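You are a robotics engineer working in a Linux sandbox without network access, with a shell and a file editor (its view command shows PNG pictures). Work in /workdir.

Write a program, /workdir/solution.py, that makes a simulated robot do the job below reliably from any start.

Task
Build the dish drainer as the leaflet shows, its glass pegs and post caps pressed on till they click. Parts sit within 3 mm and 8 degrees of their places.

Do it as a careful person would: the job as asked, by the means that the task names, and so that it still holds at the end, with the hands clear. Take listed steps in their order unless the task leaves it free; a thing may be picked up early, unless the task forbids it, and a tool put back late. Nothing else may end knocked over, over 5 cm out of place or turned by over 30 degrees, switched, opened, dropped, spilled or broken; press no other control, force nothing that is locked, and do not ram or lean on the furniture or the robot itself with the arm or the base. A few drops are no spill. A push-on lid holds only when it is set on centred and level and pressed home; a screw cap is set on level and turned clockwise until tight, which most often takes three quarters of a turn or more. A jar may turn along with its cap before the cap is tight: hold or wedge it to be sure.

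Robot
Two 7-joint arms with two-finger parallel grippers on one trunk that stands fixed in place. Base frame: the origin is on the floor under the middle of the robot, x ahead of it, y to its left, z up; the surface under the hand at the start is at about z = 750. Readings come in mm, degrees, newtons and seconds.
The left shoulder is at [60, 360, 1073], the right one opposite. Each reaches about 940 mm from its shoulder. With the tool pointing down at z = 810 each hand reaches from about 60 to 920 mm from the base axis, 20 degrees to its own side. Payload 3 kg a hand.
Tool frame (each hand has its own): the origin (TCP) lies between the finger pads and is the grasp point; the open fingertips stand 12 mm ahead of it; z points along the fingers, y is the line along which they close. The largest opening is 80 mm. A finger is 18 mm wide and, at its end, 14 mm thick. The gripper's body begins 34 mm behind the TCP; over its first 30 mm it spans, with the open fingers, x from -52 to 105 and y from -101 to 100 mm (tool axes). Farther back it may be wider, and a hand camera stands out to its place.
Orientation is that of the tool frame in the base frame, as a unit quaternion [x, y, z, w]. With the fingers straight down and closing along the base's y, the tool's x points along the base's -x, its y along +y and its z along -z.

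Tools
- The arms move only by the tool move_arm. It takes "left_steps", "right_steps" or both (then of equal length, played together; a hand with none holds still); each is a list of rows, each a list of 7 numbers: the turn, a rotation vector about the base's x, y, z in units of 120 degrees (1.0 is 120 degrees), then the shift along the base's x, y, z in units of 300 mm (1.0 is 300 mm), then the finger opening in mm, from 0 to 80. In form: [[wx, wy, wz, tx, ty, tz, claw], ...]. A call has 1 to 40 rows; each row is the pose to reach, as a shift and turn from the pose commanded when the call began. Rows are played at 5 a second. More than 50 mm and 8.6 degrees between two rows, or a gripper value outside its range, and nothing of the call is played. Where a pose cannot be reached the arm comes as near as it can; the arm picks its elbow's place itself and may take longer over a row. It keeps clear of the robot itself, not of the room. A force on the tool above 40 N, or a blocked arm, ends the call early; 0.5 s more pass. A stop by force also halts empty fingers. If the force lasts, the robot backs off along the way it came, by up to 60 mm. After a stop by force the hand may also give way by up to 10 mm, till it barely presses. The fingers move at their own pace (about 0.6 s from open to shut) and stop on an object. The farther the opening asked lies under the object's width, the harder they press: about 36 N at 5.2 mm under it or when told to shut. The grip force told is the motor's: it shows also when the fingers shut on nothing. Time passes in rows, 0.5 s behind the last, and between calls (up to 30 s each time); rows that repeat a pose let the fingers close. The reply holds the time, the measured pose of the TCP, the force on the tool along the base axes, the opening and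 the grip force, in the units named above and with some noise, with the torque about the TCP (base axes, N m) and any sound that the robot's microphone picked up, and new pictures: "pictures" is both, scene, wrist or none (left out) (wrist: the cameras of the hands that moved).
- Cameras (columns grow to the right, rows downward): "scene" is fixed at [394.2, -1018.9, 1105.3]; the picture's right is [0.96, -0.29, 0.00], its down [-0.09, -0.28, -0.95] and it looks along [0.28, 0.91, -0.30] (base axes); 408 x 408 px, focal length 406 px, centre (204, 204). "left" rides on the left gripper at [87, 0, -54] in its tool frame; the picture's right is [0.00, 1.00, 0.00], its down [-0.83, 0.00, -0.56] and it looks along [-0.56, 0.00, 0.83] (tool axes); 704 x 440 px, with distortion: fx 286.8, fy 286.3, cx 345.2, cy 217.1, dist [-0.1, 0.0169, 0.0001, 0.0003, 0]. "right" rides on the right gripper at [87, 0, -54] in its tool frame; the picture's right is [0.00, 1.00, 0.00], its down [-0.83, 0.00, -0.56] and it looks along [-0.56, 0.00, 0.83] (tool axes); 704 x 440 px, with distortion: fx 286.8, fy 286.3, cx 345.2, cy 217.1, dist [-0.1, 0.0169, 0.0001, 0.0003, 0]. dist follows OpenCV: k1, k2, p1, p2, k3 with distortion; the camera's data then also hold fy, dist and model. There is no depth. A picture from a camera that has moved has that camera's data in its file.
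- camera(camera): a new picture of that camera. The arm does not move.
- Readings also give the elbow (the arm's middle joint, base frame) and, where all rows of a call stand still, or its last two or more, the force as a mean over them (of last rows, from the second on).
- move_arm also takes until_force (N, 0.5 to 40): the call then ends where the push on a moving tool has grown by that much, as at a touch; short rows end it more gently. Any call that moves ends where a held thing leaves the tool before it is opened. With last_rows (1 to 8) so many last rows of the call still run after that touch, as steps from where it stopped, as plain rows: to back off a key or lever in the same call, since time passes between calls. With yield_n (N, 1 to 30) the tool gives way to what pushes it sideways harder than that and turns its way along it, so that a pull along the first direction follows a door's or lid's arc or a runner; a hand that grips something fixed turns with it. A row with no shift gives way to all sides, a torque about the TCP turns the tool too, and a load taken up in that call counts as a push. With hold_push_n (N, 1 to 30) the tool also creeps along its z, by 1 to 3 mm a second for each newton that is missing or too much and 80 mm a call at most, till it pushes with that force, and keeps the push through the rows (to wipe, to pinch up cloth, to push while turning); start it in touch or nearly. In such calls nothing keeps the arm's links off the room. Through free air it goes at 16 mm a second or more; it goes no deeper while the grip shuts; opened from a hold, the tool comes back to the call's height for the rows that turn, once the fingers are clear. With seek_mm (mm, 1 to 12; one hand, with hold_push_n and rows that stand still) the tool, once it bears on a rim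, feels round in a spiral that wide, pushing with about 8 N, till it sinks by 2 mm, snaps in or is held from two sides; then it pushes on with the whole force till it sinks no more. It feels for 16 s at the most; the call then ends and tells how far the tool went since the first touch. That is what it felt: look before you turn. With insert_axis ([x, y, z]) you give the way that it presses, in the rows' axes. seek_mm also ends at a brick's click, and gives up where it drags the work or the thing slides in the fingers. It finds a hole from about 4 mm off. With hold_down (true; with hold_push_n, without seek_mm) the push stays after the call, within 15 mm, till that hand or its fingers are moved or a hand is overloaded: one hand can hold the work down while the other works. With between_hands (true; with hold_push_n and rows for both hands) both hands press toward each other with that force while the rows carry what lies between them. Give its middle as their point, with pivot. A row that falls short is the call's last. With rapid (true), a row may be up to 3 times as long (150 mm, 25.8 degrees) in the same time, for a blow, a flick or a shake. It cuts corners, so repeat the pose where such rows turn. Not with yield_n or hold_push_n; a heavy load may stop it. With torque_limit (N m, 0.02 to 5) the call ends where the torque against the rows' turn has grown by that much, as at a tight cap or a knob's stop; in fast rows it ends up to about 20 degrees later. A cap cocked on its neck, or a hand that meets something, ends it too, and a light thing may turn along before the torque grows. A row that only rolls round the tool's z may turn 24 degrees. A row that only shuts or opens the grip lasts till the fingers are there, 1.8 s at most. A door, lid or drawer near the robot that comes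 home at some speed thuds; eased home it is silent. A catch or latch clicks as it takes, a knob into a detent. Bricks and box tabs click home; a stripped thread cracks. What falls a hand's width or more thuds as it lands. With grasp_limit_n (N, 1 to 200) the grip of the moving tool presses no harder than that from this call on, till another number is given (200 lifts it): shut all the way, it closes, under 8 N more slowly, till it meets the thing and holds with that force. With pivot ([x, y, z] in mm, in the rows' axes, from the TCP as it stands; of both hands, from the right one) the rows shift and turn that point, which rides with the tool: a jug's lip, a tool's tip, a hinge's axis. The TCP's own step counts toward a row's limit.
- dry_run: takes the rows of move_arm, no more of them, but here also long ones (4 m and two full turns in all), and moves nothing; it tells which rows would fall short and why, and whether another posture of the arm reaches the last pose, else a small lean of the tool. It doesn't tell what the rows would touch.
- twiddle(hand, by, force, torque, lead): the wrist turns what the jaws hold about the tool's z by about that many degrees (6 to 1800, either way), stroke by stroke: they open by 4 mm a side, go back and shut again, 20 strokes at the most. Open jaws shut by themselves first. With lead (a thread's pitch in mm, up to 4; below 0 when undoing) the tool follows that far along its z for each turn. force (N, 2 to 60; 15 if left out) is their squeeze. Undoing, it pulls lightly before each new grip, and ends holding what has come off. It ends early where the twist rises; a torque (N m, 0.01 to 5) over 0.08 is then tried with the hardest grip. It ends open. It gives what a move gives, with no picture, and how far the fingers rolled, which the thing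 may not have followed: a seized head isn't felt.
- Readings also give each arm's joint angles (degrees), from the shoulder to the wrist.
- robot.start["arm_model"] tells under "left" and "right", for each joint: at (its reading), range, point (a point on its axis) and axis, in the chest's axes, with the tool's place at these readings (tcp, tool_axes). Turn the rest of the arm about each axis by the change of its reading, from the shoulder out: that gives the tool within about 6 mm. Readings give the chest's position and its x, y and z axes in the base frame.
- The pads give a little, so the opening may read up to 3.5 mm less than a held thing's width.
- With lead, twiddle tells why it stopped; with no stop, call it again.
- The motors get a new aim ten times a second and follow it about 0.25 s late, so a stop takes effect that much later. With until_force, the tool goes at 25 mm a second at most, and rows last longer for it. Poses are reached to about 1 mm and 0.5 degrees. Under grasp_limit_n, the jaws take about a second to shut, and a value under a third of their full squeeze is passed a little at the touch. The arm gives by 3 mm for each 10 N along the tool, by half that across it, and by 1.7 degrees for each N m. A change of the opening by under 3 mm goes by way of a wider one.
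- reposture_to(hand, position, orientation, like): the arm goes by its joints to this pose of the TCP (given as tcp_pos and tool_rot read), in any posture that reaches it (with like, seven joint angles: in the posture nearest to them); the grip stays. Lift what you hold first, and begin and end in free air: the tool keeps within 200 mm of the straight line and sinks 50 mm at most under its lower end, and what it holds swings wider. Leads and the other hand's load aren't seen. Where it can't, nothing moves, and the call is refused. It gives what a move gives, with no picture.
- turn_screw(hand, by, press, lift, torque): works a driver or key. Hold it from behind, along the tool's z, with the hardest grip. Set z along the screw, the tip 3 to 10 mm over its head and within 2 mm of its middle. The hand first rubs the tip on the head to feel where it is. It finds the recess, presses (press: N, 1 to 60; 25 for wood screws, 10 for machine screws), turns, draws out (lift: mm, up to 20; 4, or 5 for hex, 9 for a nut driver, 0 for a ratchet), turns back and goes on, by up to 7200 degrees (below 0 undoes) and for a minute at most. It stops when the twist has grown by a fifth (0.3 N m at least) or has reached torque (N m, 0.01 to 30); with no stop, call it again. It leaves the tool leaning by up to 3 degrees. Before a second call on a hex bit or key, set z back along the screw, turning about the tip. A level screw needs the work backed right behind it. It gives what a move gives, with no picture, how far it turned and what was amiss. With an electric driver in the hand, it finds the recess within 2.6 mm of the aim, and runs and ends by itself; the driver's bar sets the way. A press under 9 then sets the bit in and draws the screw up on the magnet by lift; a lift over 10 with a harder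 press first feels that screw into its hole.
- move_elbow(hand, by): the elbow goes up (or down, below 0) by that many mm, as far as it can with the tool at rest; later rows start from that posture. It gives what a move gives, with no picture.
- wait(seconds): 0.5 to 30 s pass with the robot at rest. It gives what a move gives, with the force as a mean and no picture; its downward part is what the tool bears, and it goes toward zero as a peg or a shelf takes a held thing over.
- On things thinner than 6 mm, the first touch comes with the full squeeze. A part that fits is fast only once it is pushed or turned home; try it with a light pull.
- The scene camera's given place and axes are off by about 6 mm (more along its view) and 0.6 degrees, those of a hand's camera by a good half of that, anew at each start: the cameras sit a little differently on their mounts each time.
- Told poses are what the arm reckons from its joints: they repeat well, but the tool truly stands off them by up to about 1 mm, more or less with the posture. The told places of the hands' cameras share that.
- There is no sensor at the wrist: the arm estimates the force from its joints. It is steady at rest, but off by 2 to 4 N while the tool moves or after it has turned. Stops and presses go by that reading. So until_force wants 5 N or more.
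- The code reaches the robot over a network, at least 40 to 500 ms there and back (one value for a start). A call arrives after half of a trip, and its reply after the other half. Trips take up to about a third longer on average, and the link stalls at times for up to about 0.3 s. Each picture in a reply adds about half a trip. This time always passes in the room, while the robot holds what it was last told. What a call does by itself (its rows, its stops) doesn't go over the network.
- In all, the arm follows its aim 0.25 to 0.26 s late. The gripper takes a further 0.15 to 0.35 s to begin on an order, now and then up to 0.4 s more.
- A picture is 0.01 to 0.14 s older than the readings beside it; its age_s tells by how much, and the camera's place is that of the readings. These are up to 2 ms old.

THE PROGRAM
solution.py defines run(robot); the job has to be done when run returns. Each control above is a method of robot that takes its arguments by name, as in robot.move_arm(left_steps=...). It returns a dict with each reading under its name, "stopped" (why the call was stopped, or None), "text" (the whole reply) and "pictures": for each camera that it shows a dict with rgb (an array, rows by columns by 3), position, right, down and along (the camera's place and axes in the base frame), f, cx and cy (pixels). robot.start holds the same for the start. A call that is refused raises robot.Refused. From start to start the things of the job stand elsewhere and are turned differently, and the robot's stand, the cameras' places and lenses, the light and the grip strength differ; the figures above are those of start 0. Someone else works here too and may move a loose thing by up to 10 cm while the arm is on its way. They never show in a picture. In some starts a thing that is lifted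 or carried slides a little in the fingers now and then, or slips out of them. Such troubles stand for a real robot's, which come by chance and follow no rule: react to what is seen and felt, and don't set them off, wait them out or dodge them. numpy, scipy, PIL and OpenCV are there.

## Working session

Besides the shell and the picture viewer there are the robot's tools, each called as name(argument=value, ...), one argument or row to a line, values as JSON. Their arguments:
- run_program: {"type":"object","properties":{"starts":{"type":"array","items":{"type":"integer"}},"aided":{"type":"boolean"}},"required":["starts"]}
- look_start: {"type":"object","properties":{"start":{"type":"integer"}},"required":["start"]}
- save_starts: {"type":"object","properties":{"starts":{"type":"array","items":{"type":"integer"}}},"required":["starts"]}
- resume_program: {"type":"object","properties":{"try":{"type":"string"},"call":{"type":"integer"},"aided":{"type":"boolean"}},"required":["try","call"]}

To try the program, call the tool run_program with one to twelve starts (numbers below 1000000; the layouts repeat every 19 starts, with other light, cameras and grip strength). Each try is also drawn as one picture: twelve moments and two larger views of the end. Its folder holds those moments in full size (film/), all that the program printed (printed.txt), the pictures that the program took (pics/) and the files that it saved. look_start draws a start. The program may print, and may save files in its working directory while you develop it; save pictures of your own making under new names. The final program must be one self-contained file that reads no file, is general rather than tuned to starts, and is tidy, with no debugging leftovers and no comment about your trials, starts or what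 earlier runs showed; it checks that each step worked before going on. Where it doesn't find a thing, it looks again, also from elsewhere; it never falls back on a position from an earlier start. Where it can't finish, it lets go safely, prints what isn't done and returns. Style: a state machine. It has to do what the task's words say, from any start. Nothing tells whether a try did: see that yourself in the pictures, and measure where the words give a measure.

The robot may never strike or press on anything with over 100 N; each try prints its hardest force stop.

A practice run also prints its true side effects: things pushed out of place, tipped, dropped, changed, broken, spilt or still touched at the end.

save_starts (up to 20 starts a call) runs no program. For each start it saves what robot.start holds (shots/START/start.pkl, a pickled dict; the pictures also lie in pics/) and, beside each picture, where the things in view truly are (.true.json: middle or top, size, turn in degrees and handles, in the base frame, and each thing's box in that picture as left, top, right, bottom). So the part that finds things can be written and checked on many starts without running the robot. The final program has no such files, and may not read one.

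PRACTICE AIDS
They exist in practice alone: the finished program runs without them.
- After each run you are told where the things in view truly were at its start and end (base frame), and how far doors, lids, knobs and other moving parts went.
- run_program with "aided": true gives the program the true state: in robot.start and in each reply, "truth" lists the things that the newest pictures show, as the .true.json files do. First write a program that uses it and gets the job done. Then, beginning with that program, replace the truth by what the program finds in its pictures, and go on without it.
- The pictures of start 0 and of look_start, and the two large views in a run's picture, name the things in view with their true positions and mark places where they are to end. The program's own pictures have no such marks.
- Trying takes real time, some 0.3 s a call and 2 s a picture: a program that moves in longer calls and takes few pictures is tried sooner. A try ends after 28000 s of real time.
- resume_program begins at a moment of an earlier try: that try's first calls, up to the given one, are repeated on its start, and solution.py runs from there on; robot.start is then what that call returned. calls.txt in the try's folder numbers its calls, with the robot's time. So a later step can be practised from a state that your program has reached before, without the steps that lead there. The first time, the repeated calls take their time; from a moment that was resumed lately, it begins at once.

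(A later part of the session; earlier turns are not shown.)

```bash
cd /workdir && cat src/d_vision.py
```

```text
# ---------------------------------------------------------------- pictures

# Bounds of log(red / green) and log(blue / green), counted from the table's wood.
COLOURS = {
    "wood": ((-0.08, 0.10), (-0.13, 0.075)),
    "green": ((-0.52, -0.235), (0.0, 0.235)),
    "teal": ((-9.0, -0.52), (0.08, 0.42)),
    "cream": ((-0.20, -0.04), (0.07, 0.245)),
    "grey": ((-0.26, -0.09), (0.20, 0.42)),
    "steel": ((-0.45, 0.05), (0.0, 0.45)),
    "blue": ((-2.0, -0.1), (0.46, 3.0)),
    "yellow": ((-0.1, 3.0), (-3.0, -0.2)),
}
VIEW_ERROR = (0.35, 0.35, 0.3, 0.04, 0.04, 0.04)
ARM_ERROR = (1.5, 1.5, 1.5, 0.2, 0.2, 0.2)
FIXED = (0, 0, 0, 0, 0, 0)
IN_HAND = 125                   # what is nearer to a camera than this lies between its fingers


def sample(image, pixels, how=cv2.INTER_LINEAR):
    """The image at any array of pixel places."""
    count = pixels.size // 2
    grid = np.zeros((count // 1024 + 1, 1024, 2), np.float32)
    grid.reshape(-1, 2)[:count] = pixels.reshape(-1, 2)
    values = cv2.remap(image, grid, None, how, borderMode=cv2.BORDER_REPLICATE)
    return values.reshape(-1, *image.shape[2:])[:count].reshape(*pixels.shape[:-1], *image.shape[2:])


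class Camera:
    """What is known of one hand's camera: its place on the tool and how it renders the table's wood."""
    NOMINAL = pose((86.7, 0, -53.6), turn((0, -34.2, 0)) @ turn((0, 0, 90)))

    def __init__(self):
        self.mount = self.NOMINAL
        self.wood = np.zeros(2)


class View:
    """One picture of a hand camera, with the pose of the tool that took it and the bodies of the other hand."""

    def __init__(self, camera, picture, tool, opening, screens=()):
        self.camera, self.tool, self.screens = camera, tool, screens
        self.gripper = finger_shape(opening)
        self.gripper.solids.append(HAND.solids[0])
        self.focal = np.array([picture["f"], picture.get("fy", picture["f"])])
        self.centre = np.array([picture["cx"], picture["cy"]]) - 0.5
        self.distortion = picture.get("dist", np.zeros(5))
        rgb = np.asarray(picture["rgb"], np.float32)
        self.size = np.array(rgb.shape[1::-1])
        self.tone = np.log(cv2.GaussianBlur(rgb, (0, 0), 0.6) / np.float32(np.percentile(rgb, 90) + 1) + 0.3)
        smooth = np.log(cv2.GaussianBlur(rgb, (0, 0), 1.1) + 4)
        self.chroma = smooth[..., ::2] - smooth[..., 1:2]
        self._colours, self._clear = {}, None

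    @property
    def eye(self):
        return self.tool @ self.camera.mount

    def colour(self, name):
        """How well each pixel matches a material, from 0 to 1."""
        if name not in self._colours:
            low, high = np.array(COLOURS[name]).T + self.camera.wood
            inside = np.minimum(self.chroma - low, high - self.chroma).min(-1)
            self._colours[name] = np.clip(0.5 + inside / 0.05, 0, 1).astype(np.float32)
        return self._colours[name]

    def project(self, points):
        """Pixels of points in the camera's frame, and which of them fall in the picture."""
        depth = np.maximum(points[..., 2], 1)
        x, y = points[..., 0] / depth, points[..., 1] / depth
        k1, k2, p1, p2, k3 = self.distortion
        r = np.minimum(x * x + y * y, 4)
        scale = 1 + r * (k1 + r * (k2 + r * k3))
        u = (x * (scale + 2 * p1 * y + 2 * p2 * x) + p2 * r) * self.focal[0] + self.centre[0]
        v = (y * (scale + 2 * p1 * y + 2 * p2 * x) + p1 * r) * self.focal[1] + self.centre[1]
        inside = (u > 5) & (v > 5) & (u < self.size[0] - 6) & (v < self.size[1] - 6)
        return np.stack([u, v], -1), inside & (depth > 20) & (r < 4)

    def clear(self, pixels):
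        """Which pixels the hand's own fingers leave free."""
        if self._clear is None:
            grid = np.mgrid[:self.size[1]:4, :self.size[0]:4][::-1].transpose(1, 2, 0)
            rays = cv2.undistortPoints(((grid - self.centre) / self.focal).reshape(-1, 1, 2), np.eye(3),
                                       np.array(self.distortion))[:, 0]
            far = apply(self.camera.mount, 400 * np.c_[rays, np.ones(len(rays))])
            hidden = self.gripper.hides(far, self.camera.mount[:3, 3], 1.0)
            self._clear = 1 - hidden.reshape(grid.shape[:2]).astype(np.float32)
        return sample(self._clear, pixels / 4) > 0.9

    def sees(self, points, screens):
        return unscreened(self.eye[:3, 3], points, [*screens, *self.screens])

    def edges(self, at, points, tangents):
        """Pixels, outward normals and visibility of edge samples of a body posed in the camera's frame."""
        pixels, inside = self.project(apply_each(at, points))
        along = unit(self.project(apply_each(at, points + 0.5 * tangents))[0] - pixels)
        return pixels, along[..., ::-1] * [-1, 1], inside

    def find_edges(self, pixels, normals, cues, reach):
        """For each sample the way along its normal to the likeliest edge, and that edge's strength."""
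        steps = np.arange(-reach - 1, reach + 1.01, 0.5)
        line = pixels[:, None] + steps[:, None] * normals[:, None]
        aside = 1.2 * (normals[:, ::-1] * [-1, 1])[:, None]
        profile = sum(sample(self.tone, line + k * aside, cv2.INTER_CUBIC) for k in (-1, 0, 1)) / 3
        slope = contrast(profile[:, :-2] - profile[:, 2:], cues[:, None])
        before, here, after, steps = slope[:, :-2], slope[:, 1:-1], slope[:, 2:], steps[2:-2]
        merit = ((here >= before) & (here > after) & (here > 0.02)) * np.sqrt(here)
        merit = merit * np.exp(-0.5 * (steps / (0.6 * reach)) ** 2)
        best = np.arange(len(pixels)), merit.argmax(1)
        bend = np.minimum(before[best] - 2 * here[best] + after[best], -1e-6)
        way = steps[best[1]] + np.clip(0.25 * (before[best] - after[best]) / bend, -0.5, 0.5)
        return way, here[best] * (merit[best] > 0)


def contrast(difference, cues):
    signed = np.maximum(dot(difference, cues), 0)
    return np.where(cues.any(-1), signed, norm(difference))


def unscreened(eye, points, screens):
    """Which points no body, given as (shape, pose), hides from an eye."""
    free, rays = np.ones(len(points), bool), unit(points - eye)
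    for shape, at in screens:
        centre, radius = shape.bounds
        near = free & (norm(np.cross(rays, apply(at, centre) - eye)) < radius)
        if near.any():
            back = inverse(at)
            free[near] = ~shape.hides(apply(back, points[near] - 3 * rays[near]), apply(back, eye), 1.0)
    return free


def best_views(views, point, count=4):
    """The nearest views that have a point in the picture."""
    showing = [view for view in views if view.project(apply(inverse(view.eye), point))[1]]
    return sorted(showing, key=lambda view: norm(view.eye[:3, 3] - point))[:count]


# ---------------------------------------------------------------- fitting shapes to pictures

class Estimate:
    """A pose with its expected errors (mm and degrees, in its own axes); a zero holds that freedom fixed."""

    def __init__(self, at, spread=FIXED, pivot=np.eye(4)):
        self.prior, self.back = at @ pivot, inverse(pivot)
        self.spread = np.array(spread, float)
        self.free = np.flatnonzero(self.spread)
        self.change, self.at = np.zeros(6), at

    def set(self, change):
        self.change, self.at = change, nudged(self.prior, change) @ self.back


class Sighting:
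    """A body in a view. After adjust, count samples were in sight and hits of them lay on an edge."""

    def __init__(self, view, shape, body, screens=(), tool=None, mount=None):
        self.view, self.shape, self.body = view, shape, body
        self.tool = tool or Estimate(view.tool, VIEW_ERROR)
        self.mount = mount or Estimate(view.camera.mount)
        self.count = self.hits = 0
        points = shape.outline(inverse(self.placed())[:3, 3])[0]
        self.open = view.sees(apply(body.at, points), screens)
        if body is not tool:
            self.open &= ~view.gripper.hides(apply(inverse(view.tool) @ body.at, points), view.camera.mount[:3, 3], -0.4)

    def placed(self):
        return inverse(self.tool.at @ self.mount.at) @ self.body.at

    def equations(self, reach, columns):
        """Weighted rows that tie the free numbers to the edges found within so many pixels."""
        at = self.placed()
        eye = inverse(at)[:3, 3]
        points, tangents, facing = self.shape.outline(eye)
        pixels, normals, inside = self.view.edges(at, points, tangents)
        seen = self.open & facing & inside & ~self.shape.hides(points, eye, -0.4)
        seen &= self.view.clear(pixels) | (norm(points - eye) < IN_HAND)
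        points, pixels, normals = points[seen], pixels[seen], normals[seen]
        way, strength = self.view.find_edges(pixels, normals, self.shape.edges[seen, 12:15], reach)
        on_edge = np.abs(way) < np.maximum(0.9, 0.65 * self.view.focal[0] / norm(points - eye))
        self.count, self.hits = len(way), np.sum(on_edge * np.minimum(strength / 0.04, 1))
        scale = max(0.6, reach / 2.5)
        weight = np.sqrt(np.minimum(strength / 0.08, 1)) / (1 + (way / scale) ** 2) / (1.5 * scale)
        rows = np.zeros((len(way), len(columns)))
        for estimate in {self.body, self.tool, self.mount}:
            change = estimate.change
            for k in estimate.free:
                estimate.set(change + 0.01 * np.eye(6)[k])
                moved = self.view.project(apply(self.placed(), points))[0] - pixels
                rows[:, columns[estimate, k]] = dot(moved, normals) / 0.01
            estimate.set(change)
        return rows * weight[:, None], way * weight


def adjust(sightings, reaches=(6, 5, 4, 3, 2, 2, 2)):
    """Move all estimates together until the shapes' edges lie on those of the pictures."""
    estimates = list(dict.fromkeys(e for s in sightings for e in (s.body, s.tool, s.mount)))
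    columns = {key: n for n, key in enumerate((e, k) for e in estimates for k in e.free)}
    stiffness = np.array([e.spread[k] ** -2 for e, k in columns])
    for reach in reaches:
        matrix, vector = np.diag(stiffness), -stiffness * [e.change[k] for e, k in columns]
        for sighting in sightings:
            rows, way = sighting.equations(reach, columns)
            matrix, vector = matrix + rows.T @ rows, vector + rows.T @ way
        sightings = [s for s in sightings if s.count]
        step = np.linalg.solve(matrix, vector)
        for e in estimates:
            e.set(e.change + [step[columns[e, k]] if e.spread[k] else 0 for k in range(6)])


def agreement(sightings):
    """The share of the edge samples in sight that the pictures bear out."""
    return sum(s.hits for s in sightings) / (sum(s.count for s in sightings) + 4)


def fit(shape, at, spread, views, screens=(), pivot=np.eye(4), reaches=(6, 5, 4, 3, 2, 2, 2)):
    body = Estimate(at, spread, pivot)
    sightings = [Sighting(view, shape, body, screens) for view in views]
    adjust(sightings, reaches)
    return body.at, agreement(sightings)


def rate(shape, colour, poses, views, reach, screens=()):
    """For many poses at once, how well colour and contrast bear out the shape's edges, from 0 to 1."""
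    poses = np.asarray(poses)
    total, count = np.zeros(len(poses)), np.zeros(len(poses))
    for view in views:
        at = inverse(view.eye) @ poses
        if not view.project(apply(at[0], shape.edges[:, :3]))[1].any():
            continue
        eyes = -np.einsum("nji,nj->ni", at[:, :3, :3], at[:, :3, 3])
        points, tangents, facing = shape.outline(eyes[:, None])
        pixels, normals, seen = view.edges(at, points, tangents)
        seen &= facing & view.sees(apply(poses[0], points[0]), screens)
        inner, outer = pixels - reach * normals, pixels + reach * normals
        step = sample(view.tone, inner) - sample(view.tone, outer)
        merit = np.tanh(contrast(step, shape.edges[:, 12:15]) / 0.2)
        if colour:
            seen &= view.clear(pixels) | (norm(points - eyes[:, None]) < IN_HAND)
            merit = np.maximum(merit, np.tanh(norm(step) / 0.2) * (1 - sample(view.colour(colour), outer)))
            merit *= np.maximum(sample(view.colour(colour), inner), shape.edges[:, 13] < 0)
        total, count = total + np.sum(merit * seen, 1), count + seen.sum(1)
    return total / (np.maximum(count, 0.8 * count[0]) + 0.1 * len(shape.edges))


def search(shape, colour, at, spread, views, screens=(), pivot=np.eye(4)):
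    """The best rated pose round about a rough one, by ever narrower draws."""
    random, spread = np.random.default_rng(0), np.array(spread, float)
    for scale, reach in ((1, 4), (0.7, 4), (0.45, 3), (0.25, 2.5), (0.12, 2)):
        draws = random.normal(size=(25 * np.count_nonzero(spread), 6)) * spread * scale
        draws[0] = 0
        steps = np.tile(np.eye(4), (len(draws), 1, 1))
        steps[:, :3, :3], steps[:, :3, 3] = turn(draws[:, 3:]), draws[:, :3]
        poses = at @ pivot @ steps @ inverse(pivot)
        at = poses[rate(shape.sketch, colour, poses, views, reach, screens).argmax()]
    return at


def calibrate_on_fingers(camera, views):
    """Place a camera on its tool from where the open fingertips show, and note its colour of the wood."""
    marks = fingertip_marks(80)
    shifts = np.mgrid[-9:9.1:1.2, -7:7.1:1.0, -10:10.1:1.0].reshape(3, -1).T
    poses = np.tile(np.eye(4), (len(shifts), 1, 1))
    poses[:, :3, 3] = shifts
    merit = sum(rate(marks, None, view.tool @ poses, [view], 3) for view in views[:3])
    mount = Estimate(shifted(camera.mount, -shifts[merit.argmax()]), (2, 2, 2, 0.2, 0.2, 0.2))
    adjust(finger_sightings(views, mount))
    camera.mount = mount.at
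    chroma = np.concatenate([view.chroma[:280:4, ::4].reshape(-1, 2) for view in views])
    warmth = chroma[:, 0] - chroma[:, 1]
    camera.wood = np.median(chroma[warmth > np.percentile(warmth, 70)], 0)


def calibrate_on_base(base, views):
    """Refine the cameras' places until all views agree on the base; gives the base's pose."""
    body, sightings = Estimate(base, (5, 5, 0.3, 0, 0, 2)), []
    mounts = {view.camera: Estimate(view.camera.mount, (2, 2, 2, 0.3, 0.3, 0.3)) for view in views}
    for view in views:
        mount = mounts[view.camera]
        sightings += [Sighting(view, BASE, body, mount=mount), *finger_sightings([view], mount)]
    adjust(sightings)
    for camera, mount in mounts.items():
        camera.mount = mount.at
    return body.at


def finger_sightings(views, mount):
    tool = Estimate(np.eye(4))
    return [Sighting(view, fingertip_marks(80), tool, (), tool, mount) for view in views]


# ---------------------------------------------------------------- maps of the table

CELL = 2.5
MAP_X, MAP_Y = np.mgrid[200:1080:CELL, -720:820:CELL]


def colour_map(views, colour, height, screens=()):
    """How well each spot of a level plane shows a material, over the views that see it (NaN: none does)."""
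    points = np.dstack([MAP_X, MAP_Y, 0 * MAP_X + height])
    total, weight = 0, 0
    for view in views:
        local = apply(inverse(view.eye), points)
        pixels, seen = view.project(local)
        seen[seen] = view.sees(points[seen], screens)
        trust = (seen & view.clear(pixels)) * (300 / norm(local)) ** 4
        total, weight = total + trust * sample(view.colour(colour), pixels), weight + trust
    return np.where(weight > 0.02, total / (weight + 1e-9), np.nan).astype(np.float32)


def patches(chart, length, width, count, yaws):
    """The best places (x, y, yaw) for a rectangle that the map fills and whose surroundings it leaves empty."""
    chart, border = np.nan_to_num(chart), 10
    reach = np.ceil((np.hypot(length, width) / 2 + border) / CELL) * CELL
    x, y = np.mgrid[-reach:reach + 1:CELL, -reach:reach + 1:CELL]
    best, best_yaw = np.full(chart.shape, -1, np.float32), np.zeros(chart.shape)
    for yaw in yaws:
        cos, sin = np.cos(np.radians(yaw)), np.sin(np.radians(yaw))
        out = np.maximum(np.abs(x * cos + y * sin) - length / 2, np.abs(y * cos - x * sin) - width / 2)
        inside, around = out <= 0, (out > 2) & (out < border)
        merit = cv2.filter2D(chart, -1, inside / inside.sum() - 0.7 * around / around.sum(),
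                             borderType=cv2.BORDER_CONSTANT)
        best_yaw[merit > best] = yaw
        best = np.maximum(best, merit)
    found = []
    while len(found) < count and best.max() > 0.15:
        cell = np.unravel_index(best.argmax(), best.shape)
        found.append((MAP_X[cell], MAP_Y[cell], best_yaw[cell]))
        local = apply(inverse(flat(*found[-1][:2], 0, found[-1][2])), np.dstack([MAP_X, MAP_Y, 0 * MAP_X]))
        best[(np.abs(local[..., 0]) < 0.6 * length + 5) & (np.abs(local[..., 1]) < 0.6 * width + 5)] = -1
    return found


def footprint(shape, at, margin):
    """The cells of the map under a body."""
    cells = np.round((apply(at, shape.skin(30))[:, 1::-1] - (MAP_Y[0, 0], MAP_X[0, 0])) / CELL).astype(np.int32)
    outside = cv2.fillConvexPoly(np.ones(MAP_X.shape, np.uint8), cv2.convexHull(cells), 0)
    return cv2.distanceTransform(outside, cv2.DIST_L2, 3) * CELL <= margin
```

```bash
cd /workdir && cat src/e_scene.py src/f_arm.py
```

```text
class Relief:
    """The height of whatever stands on each spot, on a grid twice as fine as the maps."""
    STEP = CELL / 2
    ORIGIN = np.array([MAP_X[0, 0], MAP_Y[0, 0]])

    def __init__(self, ground, bodies):
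        self.layers = [np.kron(ground, np.ones((2, 2))).astype(np.float32)]
        for shape, at in bodies:
            for solid in shape.solids:
                self._raise(solid, at)

    def _cells(self, points):
        cells = np.round((points[..., :2] - self.ORIGIN) / self.STEP).astype(int)
        return np.clip(cells, 0, np.array(self.layers[0].shape) - 1)

    def _raise(self, solid, at):
        low, high = self._cells(apply(at, solid.centre) + np.outer((-1, 1), np.abs(at[:3, :3]) @ solid.half))
        window = np.s_[low[0]:high[0] + 1, low[1]:high[1] + 1]
        spots = np.dstack([*(np.mgrid[window] * self.STEP + self.ORIGIN[:, None, None]), 0 * self.layers[0][window]])
        enter, leave = solid.crossing(apply(inverse(at), spots), at[2, :3], 0)
        self.layers[0][window] = np.maximum(self.layers[0][window], leave * (leave > enter))

    def height(self, points, margins):
        """For each margin, the greatest height within about so many mm of each point."""
        while len(self.layers) <= round(max(margins) / self.STEP):
            form = cv2.MORPH_RECT if len(self.layers) % 2 == 0 else cv2.MORPH_CROSS
            self.layers.append(cv2.dilate(self.layers[-1], cv2.getStructuringElement(form, (3, 3))))
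        cells = self._cells(np.asarray(points)) @ [self.layers[0].shape[1], 1]
        return np.array([self.layers[round(margin / self.STEP)].take(cells) for margin in margins])

    def depth(self, points, margins):
        """For each margin, how far each set of points has to rise to be clear."""
        return (self.height(points, margins) - points[..., 2]).max(-1)


# ---------------------------------------------------------------- what stands where

@dataclass(eq=False)
class Part:
    kind: Kind
    at: np.ndarray
    merit: float = 0.0
    moves: int = 0              # how often it has been set down elsewhere
    failed: tuple = ()          # poses of the tool that did not get it

    @property
    def centre(self):
        return (self.at @ self.kind.middle)[:3, 3]

    @property
    def tilt(self):
        return angle(self.at[:3, 2], UP)

    @property
    def pivot(self):
        """The frame at its middle that is level, with x along its length."""
        length = self.at[:3, 2] if self.kind.is_round else self.at[:3, 0]
        return inverse(self.at) @ flat(*self.centre, np.degrees(np.arctan2(length[1], length[0])))

    def overlaps(self, other):
        points = apply(inverse(other.at) @ self.at, self.kind.hull.skin(6))
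        return other.kind.hull.holds(points, 2).mean() > 0.2

    def searched(self, views, spread, screens):
        """The part at the best rated pose round about."""
        shape, colour, views = self.kind.shape, self.kind.colour, best_views(views, self.centre)
        at = search(shape, colour, self.at, spread, views, screens, self.pivot)
        return Part(self.kind, at, rate(shape, colour, [at], views, 2, screens)[0])

    def fitted(self, views, spread, screens):
        """The part with its edges drawn onto those of the pictures."""
        shape, colour, views = self.kind.shape, self.kind.colour, best_views(views, self.centre)
        at = fit(shape, self.at, spread, views, screens, self.pivot, (5, 4, 3))[0]
        at, quality = fit(shape.plain, at, spread, views, screens, self.pivot, (2, 2))
        return Part(self.kind, at, (quality + rate(shape, colour, [at], views, 2, screens)[0]) / 2)

    def settled(self, views, screens):
        """The part resting squarely, unless the pictures clearly show it propped on something."""
        square = self.fitted(views, self.kind.slack(False), screens)
        if square.merit > 0.9:
            return square
        spread = self.kind.slack(True)
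        propped = square.searched(views, spread, screens).fitted(views, spread, screens)
        propped.merit -= 0.04
        return max(square, propped, key=lambda part: part.merit)


def reviewed(part, views, screens):
    """A known part as close pictures show it, whichever way up it turns out to be."""
    kind = part.kind
    spread = kind.slack(part.tilt % 90 > 1)
    best = max(part.fitted(views, spread, screens), part.searched(views, spread, screens).settled(views, screens),
               key=lambda rival: rival.merit)
    if kind in (CAP, CUP) and best.merit < 0.85:
        level = part.centre[2] - kind.extent(part.at)[2] / 2
        poses = [kind.resting(posture, *part.centre[:2], level, yaw) for posture in kind.postures
                 for yaw in (range(0, 360, 45) if posture is LYING else [0])]
        other = best_of([Part(kind, at).searched(views, kind.slack(False), screens) for at in poses], views, screens)
        best = max(best, other, key=lambda rival: rival.merit)
    return best


def best_of(rivals, views, screens):
    """The best settled one of several rough poses of a part."""
    rivals = sorted(rivals, key=lambda part: -part.merit)[:3]
    return max((part.settled(views, screens) for part in rivals), key=lambda part: part.merit)


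class Scene:
    """The table, the things that stay where they are, the drainer so far, and the loose parts."""

    def __init__(self):
        self.base = None
        self.ground = self.table = None
        self.trays, self.leaflet = [], []
        self.loose = []
        self.ruled_out = []         # what looked like a part from afar, and is none
        self.fitted = []            # (kind, seat)

    def bodies(self, without=None, hulls=False):
        """All that stands on the table, as (shape, pose)."""
        parts = [(part.kind, part.at) for part in self.loose if part is not without]
        parts += [(kind, self.base @ seat) for kind, seat in self.fitted]
        return [(BASE, self.base), *self.trays, *self.leaflet] + [(k.hull if hulls else k.shape, at) for k, at in parts]

    def relief(self, without=None, more=()):
        return Relief(self.ground, [*self.bodies(without, hulls=True), *more])

    def when_due(self, kind):
        """The scene as it will be once the steps before this kind's are done."""
        later, earlier = copy.copy(self), KINDS[:KINDS.index(kind)]
        later.loose = [part for part in self.loose if part.kind not in earlier]
        later.fitted = self.fitted + [(other, seat) for other in earlier for seat in self.open_seats(other)]
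        return later

    def open_seats(self, kind):
        return [seat for seat in dict(STEPS)[kind] if not any(seat is taken for _, taken in self.fitted)]

    def stock(self, kind):
        return [part for part in self.loose if part.kind is kind]

    def missing(self, kind):
        return len(self.open_seats(kind)) - len(self.stock(kind))

    def find_base(self, views):
        """Look for the base all over the table."""
        tries = []
        for x, y, yaw in patches(colour_map(views, "green", TABLE + FLOOR), 300, 190, 1, range(0, 180, 3)):
            tries += [search(BASE, None, flat(x, y, TABLE, yaw + k), (4, 4, 0, 0, 0, 1.5), views) for k in (0, 180)]
        if not tries:
            return False
        best = tries[rate(BASE, None, tries, views, 2).argmax()]
        at, quality = fit(BASE, best, (5, 5, 0, 0, 0, 2), views)
        if quality > 0.35:
            self.base = at
        return quality > 0.35

    def track_base(self, views, more=()):
        """Follow the drainer, which slides easily, and tie the other hand's views to the first one by it."""
        frame = Shape()
        frame.join(BASE, np.eye(4))
        for kind, seat in self.fitted:
            if kind in FRAME:
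                frame.join(kind.shape, seat)
        screens = [body for body in self.bodies()[1:] if body[0] not in [kind.shape for kind in FRAME]] + list(more)
        for reach in (0, 5, 12):
            at = search(frame, None, self.base, (reach, reach, 0, 0, 0, reach / 3), views, screens) if reach else self.base
            body = Estimate(flat(*at[:2, 3], TABLE, heading(at)), (3, 3, 0.7, 0.1, 0.1, 1))
            errors = [FIXED] + [VIEW_ERROR if view.camera is views[0].camera else ARM_ERROR for view in views[1:]]
            sightings = [Sighting(view, frame, body, screens, Estimate(view.tool, error))
                         for view, error in zip(views, errors)]
            adjust(sightings)
            self.quality = [agreement([s]) for s in sightings]
            if agreement(sightings) > 0.5:
                self.base = body.at
                for sighting in sightings:
                    sighting.view.tool = sighting.tool.at
                return True
        return False

    def seat_pose(self, kind, seat, views, more=()):
        """Where a part belongs now; the tips of the posts that it goes on are looked up, as posts have some play."""
        at = self.base @ seat
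        posts = [self.base @ place for other, place in self.fitted if other is POST
                 and kind.hull.holds(apply(inverse(seat), [[*place[:2, 3], seat[2, 3] + 1]]), 0)[0]]
        if not posts:
            return at
        screens = [body for body in self.bodies() if body[0] is not POST.shape] + list(more)
        seen = [fit(POST.shape, post, (0.3, 0.3, 0.3, 0.6, 0.6, 0), views, screens)[0] for post in posts]
        due, found = (apply_each(inverse(at) @ np.array(poses), POST.size[2] * UP[None])[:, 0] for poses in (posts, seen))
        yaw = np.degrees(np.cross(due, found)[:, 2].sum() / (np.sum(due[:, :2] ** 2) + 1))
        return at @ flat(*(found - due).mean(0)[:2], 0, yaw)

    def chart_room(self, views):
        """Find the table's edges, the wall with its window sill, the trays, the leaflet and the cloths."""
        wood = colour_map(views, "wood", TABLE)
        bare = ndimage.binary_opening(wood > 0.6, iterations=3)
        rows, columns = MAP_X[bare.sum(1) > 40, 0], MAP_Y[0, bare.sum(0) > 40]
        front, right, wall = rows.min(), columns.min(), columns.max()
        self.table = (MAP_X > front) & (MAP_Y > right) & (MAP_Y < wall)
        self.ground = np.full(MAP_X.shape, TABLE)
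        self.ground[(MAP_Y > wall - 55) & (MAP_X < front + 130)] = TABLE + 250
        self.ground[MAP_Y > wall] = TABLE + 2000

        self.trays = []
        spots = patches(colour_map(views, "grey", TABLE + PLATE) * self.table, 312, 208, 2, range(-30, 31, 3))
        for shape, (x, y, yaw) in zip((TRAY, RAIL_TRAY), sorted(spots, key=lambda spot: -spot[1])):
            self.trays.append((shape, search(shape, "grey", flat(x, y, TABLE, yaw), (8, 8, 0, 0, 0, 2), views)))
        self.refit_trays(views)

        covered = np.nan_to_num(1 - wood, nan=1) * (MAP_X > front + 380)
        tries = [flat(x, y, TABLE, yaw) for x in np.arange(380, 560, 5) + front
                 for y in np.arange(right + 210, wall - 210, 10) for yaw in range(-20, 21, 2)]
        sheet, around = np.mgrid[4:40:8, -200:201:20, :1], np.mgrid[-36:0:8, -200:201:20, :1]
        beside = np.mgrid[-10:30:2, -222:223:444, :1]
        merit = 0
        for points, weight in ((sheet, 2), (around, -1), (beside, -0.5)):
            cells = (apply_each(np.array(tries), points.reshape(3, -1).T)[..., :2] - Relief.ORIGIN) / CELL
            merit = merit + weight * sample(covered, cells[..., ::-1]).mean(1)
        at = search(LEAFLET, None, tries[merit.argmax()] @ LEAFLET_LEAN, (3, 8, 0, 0, 0, 1), views,
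                    pivot=inverse(LEAFLET_LEAN))
        self.leaflet = [(LEAFLET, at)]

        for colour in ("blue", "yellow"):
            cloth = ndimage.binary_closing(colour_map(views, colour, TABLE + 12) * self.table > 0.5, iterations=4)
            inside = ndimage.distance_transform_edt(ndimage.binary_opening(cloth, iterations=3)) * CELL
            self.ground = np.maximum(self.ground, TABLE + np.minimum(4 * inside, 25))

    def refit_trays(self, views):
        screens = [(part.kind.hull, part.at) for part in self.loose]
        self.trays = [(shape, fit(shape, at, (5, 5, 0, 0, 0, 2), views, screens)[0]) for shape, at in self.trays]

    def guesses(self, kind, views, count):
        """Rough poses of a kind of part, from where its colour shows."""
        relief = Relief(self.ground, [(BASE, self.base), *self.trays])
        open_ground = ndimage.binary_dilation(self.table, iterations=1 if kind.is_round else 30)
        open_ground &= (self.ground < TABLE + 500) & ~footprint(*self.leaflet[0], 0)
        for part in self.loose:
            if part.kind.colour == kind.colour:
                open_ground &= ~footprint(part.kind.hull, part.at, 3)
        if kind.colour == "green":
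            open_ground &= ~footprint(BASE, self.base, 3)
        for posture in kind.postures:
            length, width, height = kind.extent(posture)
            chart = open_ground * np.minimum(*(colour_map(views, kind.colour, TABLE + 5 + share * height, self.leaflet)
                                               for share in (0.25, 0.8)))
            yaws = [0] if abs(length - width) < 1 else range(0, 180, 45 if length < 30 > width else 3)
            for x, y, yaw in patches(chart, length, width, count, yaws):
                level = min(relief.height((x, y), [0])[0], TABLE + 25)
                ends_differ = posture is LYING and length < 150
                for more in range(0, 360, 90 if kind in (CAP, HOOP) else 180) if ends_differ else [0]:
                    yield kind.resting(posture, x, y, level, yaw + more)

    def find(self, kind, views):
        """Add the parts of a kind that the pictures show and that are not known yet."""
        screens = self.bodies()
        packed = [Part(kind, at @ place) for shape, at in self.trays if shape is TRAY for place in PACKED.get(kind, ())]
        self._adopt([part.fitted(views, (2, 2, 0.3, 0, 0, 1), screens) for part in packed])
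        if not self.missing(kind):
            return
        rough = [Part(kind, at).searched(views, kind.slack(False), screens)
                 for at in self.guesses(kind, views, self.missing(kind) + 2)]
        rough.sort(key=lambda part: -part.merit)
        found = []
        while rough and len(found) < self.missing(kind) + 2:
            rivals = [part for part in rough if norm(part.centre - rough[0].centre) < 15]
            found.append(best_of(rivals, views, screens))
            rough = [part for part in rough if part not in rivals]
        self._adopt(found)

    def _adopt(self, parts):
        self.tried = parts
        for part in sorted(parts, key=lambda part: -part.merit):
            known = self.loose + [other for other in self.ruled_out if part.merit < other.merit + 0.1]
            if part.merit > 0.3 and self.missing(part.kind) and not any(part.overlaps(other) for other in known):
                self.loose.append(part)


# ---------------------------------------------------------------- the arms

DOWN = np.diag([-1.0, 1.0, -1.0])


class Blocked(Exception):
    """A move ended short of its goal."""


class Dropped(Exception):
    """The fingers have lost what they held."""


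def tool_pose(position, yaw=0.0, pitch=0.0):
    """At yaw 0 the camera looks ahead; pitch turns it further down."""
    return pose(position, turn((0, 0, yaw)) @ turn((0, pitch, 0)) @ DOWN)


def camera_pose(position, yaw, pitch):
    """The tool's pose that puts its camera at a position."""
    return tool_pose(position, yaw, pitch) @ pose(-Camera.NOMINAL[:3, 3])


def excess(value, easy, limit):
    """A cost that grows from nothing at easy, and is endless beyond the limit."""
    share = np.maximum((value - easy) / (limit - easy), 0)
    return np.where(share > 1, np.inf, 2 * share ** 2)


class Arm:
    """One arm with its gripper and camera."""

    def __init__(self, robot, side):
        self.robot, self.side, self.sign = robot, side, 1 if side == "left" else -1
        self.shoulder = np.add(robot.start["chest position"], robot.start["arm_model"][side]["point"][0])
        self.rest = tool_pose((300, self.sign * 380, 1050))
        self.ready = tool_pose((510, self.sign * 360, 1010))    # unfolded far enough to turn the tool
        self.camera = Camera()
        self.reply = robot.start
        self.bias = np.eye(4)
        self.opening = 80.0
        self.held_width = 0.0
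        self.heard = ""

    def read(self, name):
        return self.reply[f"{self.side}_{name}"]

    @property
    def at(self):
        return pose(self.read("tcp_pos"), Rotation.from_quat(self.read("tool_rot")).as_matrix()) @ self.bias

    @property
    def width(self):
        return self.read("gripper_width")

    @property
    def resting(self):
        return bool(distance(self.at, self.rest) < 20)

    @property
    def bodies(self):
        """The hand and the wrist as (shape, pose)."""
        wrist = Shape()
        for x, y, z in self.posture(self.at[None])[1][0]:
            wrist.cylinder(x, y, z, z + 40, 40)
        return [(HAND, self.at), (finger_shape(self.width), self.at), (wrist, np.eye(4))]

    def span(self, x, y):
        return np.hypot(x - self.shoulder[0], y - self.shoulder[1])

    def posture(self, poses):
        """For each pose of the tool, how awkward it is with the elbow up, and points round the wrist and elbow."""
        z = poses[:, :3, 2]
        head = poses[:, :3, 3] - 207 * z - self.shoulder
        outward = unit(head * [1, 1, 0])
        link = radial = unit(outward - z * dot(outward, z)[:, None])
        for _ in range(8):
            wrist = head - 88 * link
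            span, outward = norm(wrist), unit(wrist * [1, 1, 0])
            slope = np.arccos(np.clip((span ** 2 + 392.8 ** 2 - 326.6 ** 2) / (785.6 * span), -1, 1))
            slope = (slope - np.arcsin(wrist[:, 2] / span))[:, None]
            forearm = np.cos(slope + 0.21) * outward - np.sin(slope + 0.21) * UP
            across = forearm - z * dot(forearm, z)[:, None]
            link = unit(link + unit(across) * np.sign(dot(across, radial))[:, None])
        side, hinge = np.cross(UP, outward), np.cross(link, z)
        bend = np.degrees(np.arctan2(dot(forearm, link), dot(forearm, z)))
        roll = np.degrees(np.arccos(np.clip(dot(side, hinge), -1, 1)))
        twist = -self.sign * np.degrees(np.arctan2(dot(poses[:, :3, 0], hinge), -dot(poses[:, :3, 0], link)))
        cost = (excess(span, 620, 708) + excess(span, 340, 225) + excess(bend, 25, 5) + excess(roll, 20, 85)
                + excess(np.abs((twist + 225) % 360 - 180), 100, 146)
                + excess(norm((head + self.shoulder)[:, :2] - self.rest[:2, 3] * (1, -1)), 340, 250))
        elbow = wrist - 392.8 * (np.cos(slope) * outward - np.sin(slope) * UP) - 170 * side * dot(z, side)[:, None]
        points = [wrist + self.sign * out * hinge - drop * UP for out in (-135, -60, 0, 65) for drop in (0, 58)]
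        points += [head, elbow + 115 * side, (elbow + wrist) / 2 + 75 * side]
        return cost, np.stack(points, 1) + self.shoulder

    def path(self, poses, step=45.0):
        """Poses no more than a row apart that lead through the given ones, round the way that the wrist allows."""
        keys = []
        for at in poses:
            lean = swing(-UP, at[:3, 2])
            bearing = np.degrees(np.arctan2(*(at[:3, 3] - self.shoulder)[1::-1])) - 45 * self.sign
            yaw = bearing + (heading(lean.T @ at[:3, :3] @ DOWN) - bearing + 180) % 360 - 180
            keys.append(np.r_[at[:3, 3], turn_of(lean), yaw])
        between = []
        for a, b in zip(keys, keys[1:]):
            count = max(norm((b - a)[:3]) / step, (norm((b - a)[3:6]) + abs(b[6] - a[6])) / 8)
            between.extend(np.linspace(a, b, int(count) + 2)[1:])
        return [pose(key[:3], turn(key[3:6]) @ turn((0, 0, key[6])) @ DOWN) for key in between]

    def _steps(self, path):
        start = self.at
        rows = [[*turn_of(at[:3, :3] @ start[:3, :3].T) / 120, *(at - start)[:3, 3] / 300, self.opening] for at in path]
        return {f"{self.side}_steps": np.array(rows).tolist()}

    def _take(self, reply):
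        self.reply = reply
        self.heard += str(reply.get("heard", ""))
        if self.held_width and self.width < 2:
            self.held_width = 0.0
            raise Dropped

    def play(self, path, **options):
        """Send a path; false if it was stopped."""
        for first in range(0, len(path), 22):
            self._take(self.robot.move_arm(**self._steps(path[first:first + 22]), **options))
            if self.reply["stopped"]:
                return False
        return True

    def reaches(self, poses):
        return "fall short" not in self.robot.dry_run(**self._steps(self.path([self.at, *poses])[::-3][::-1]))["text"]

    def move(self, *poses, step=45.0, **options):
        if not self.play(self.path([self.at, *poses], step), **options):
            raise Blocked(self.reply["stopped"])
        miss = offset(self.at, poses[-1])
        if norm(miss[:3]) > 6 or norm(miss[3:]) > 3:
            raise Blocked(f"the {self.side} arm fell short")

    def touch(self, goal, force):
        """Move slowly until the goal or a touch; true at a touch."""
        return not self.play(self.path([self.at, goal], 4), until_force=force)

    def push(self, force, rows, **options):
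        self.play([self.at] * rows, hold_push_n=force, insert_axis=[0, 0, -1], **options)

    def settle(self, goal, points=((0, 0, 0),), within=0.5):
        """Correct the pose until points that ride with the tool stand over their places."""
        for _ in range(5):
            if norm((apply(self.at, points) - apply(goal, points)) * [1, 1, 0.5]).max() < within:
                return
            self.play([nudged(self.at, 0.65 * offset(self.at, goal))] * 2)

    def raise_elbow(self):
        """The elbow stays where earlier moves left it; put it back on top."""
        side = unit(np.cross(UP, apply(self.at, (0, 0, -207)) - self.shoulder))
        if abs(dot(side, self.read("elbow") - self.shoulder)) > 35 and abs(dot(side, self.at[:3, 2])) < 0.2:
            self._take(self.robot.move_elbow(hand=self.side, by=200))

    def open(self, opening):
        self.opening, self.held_width = float(min(opening, 80)), 0.0
        for _ in range(3):
            self.play([self.at] * 2)
            if abs(self.width - self.opening) < 1.5:
                return

    def shut(self):
        self.opening = 0.0
        self.play([self.at] * 3)

    def look(self, screens=()):
        self.play([self.at] * 2, pictures="wrist")
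        picture = self.reply["pictures"][self.side]
        axes = Rotation.from_matrix(np.transpose([picture[name] for name in ("right", "down", "along")])).as_matrix()
        told, read = pose(picture["position"], axes) @ inverse(Camera.NOMINAL), self.at @ inverse(self.bias)
        self.bias = inverse(read) @ pose((told + read)[:3, 3] / 2, told[:3, :3])
        return View(self.camera, picture, self.at, self.width, screens)
```

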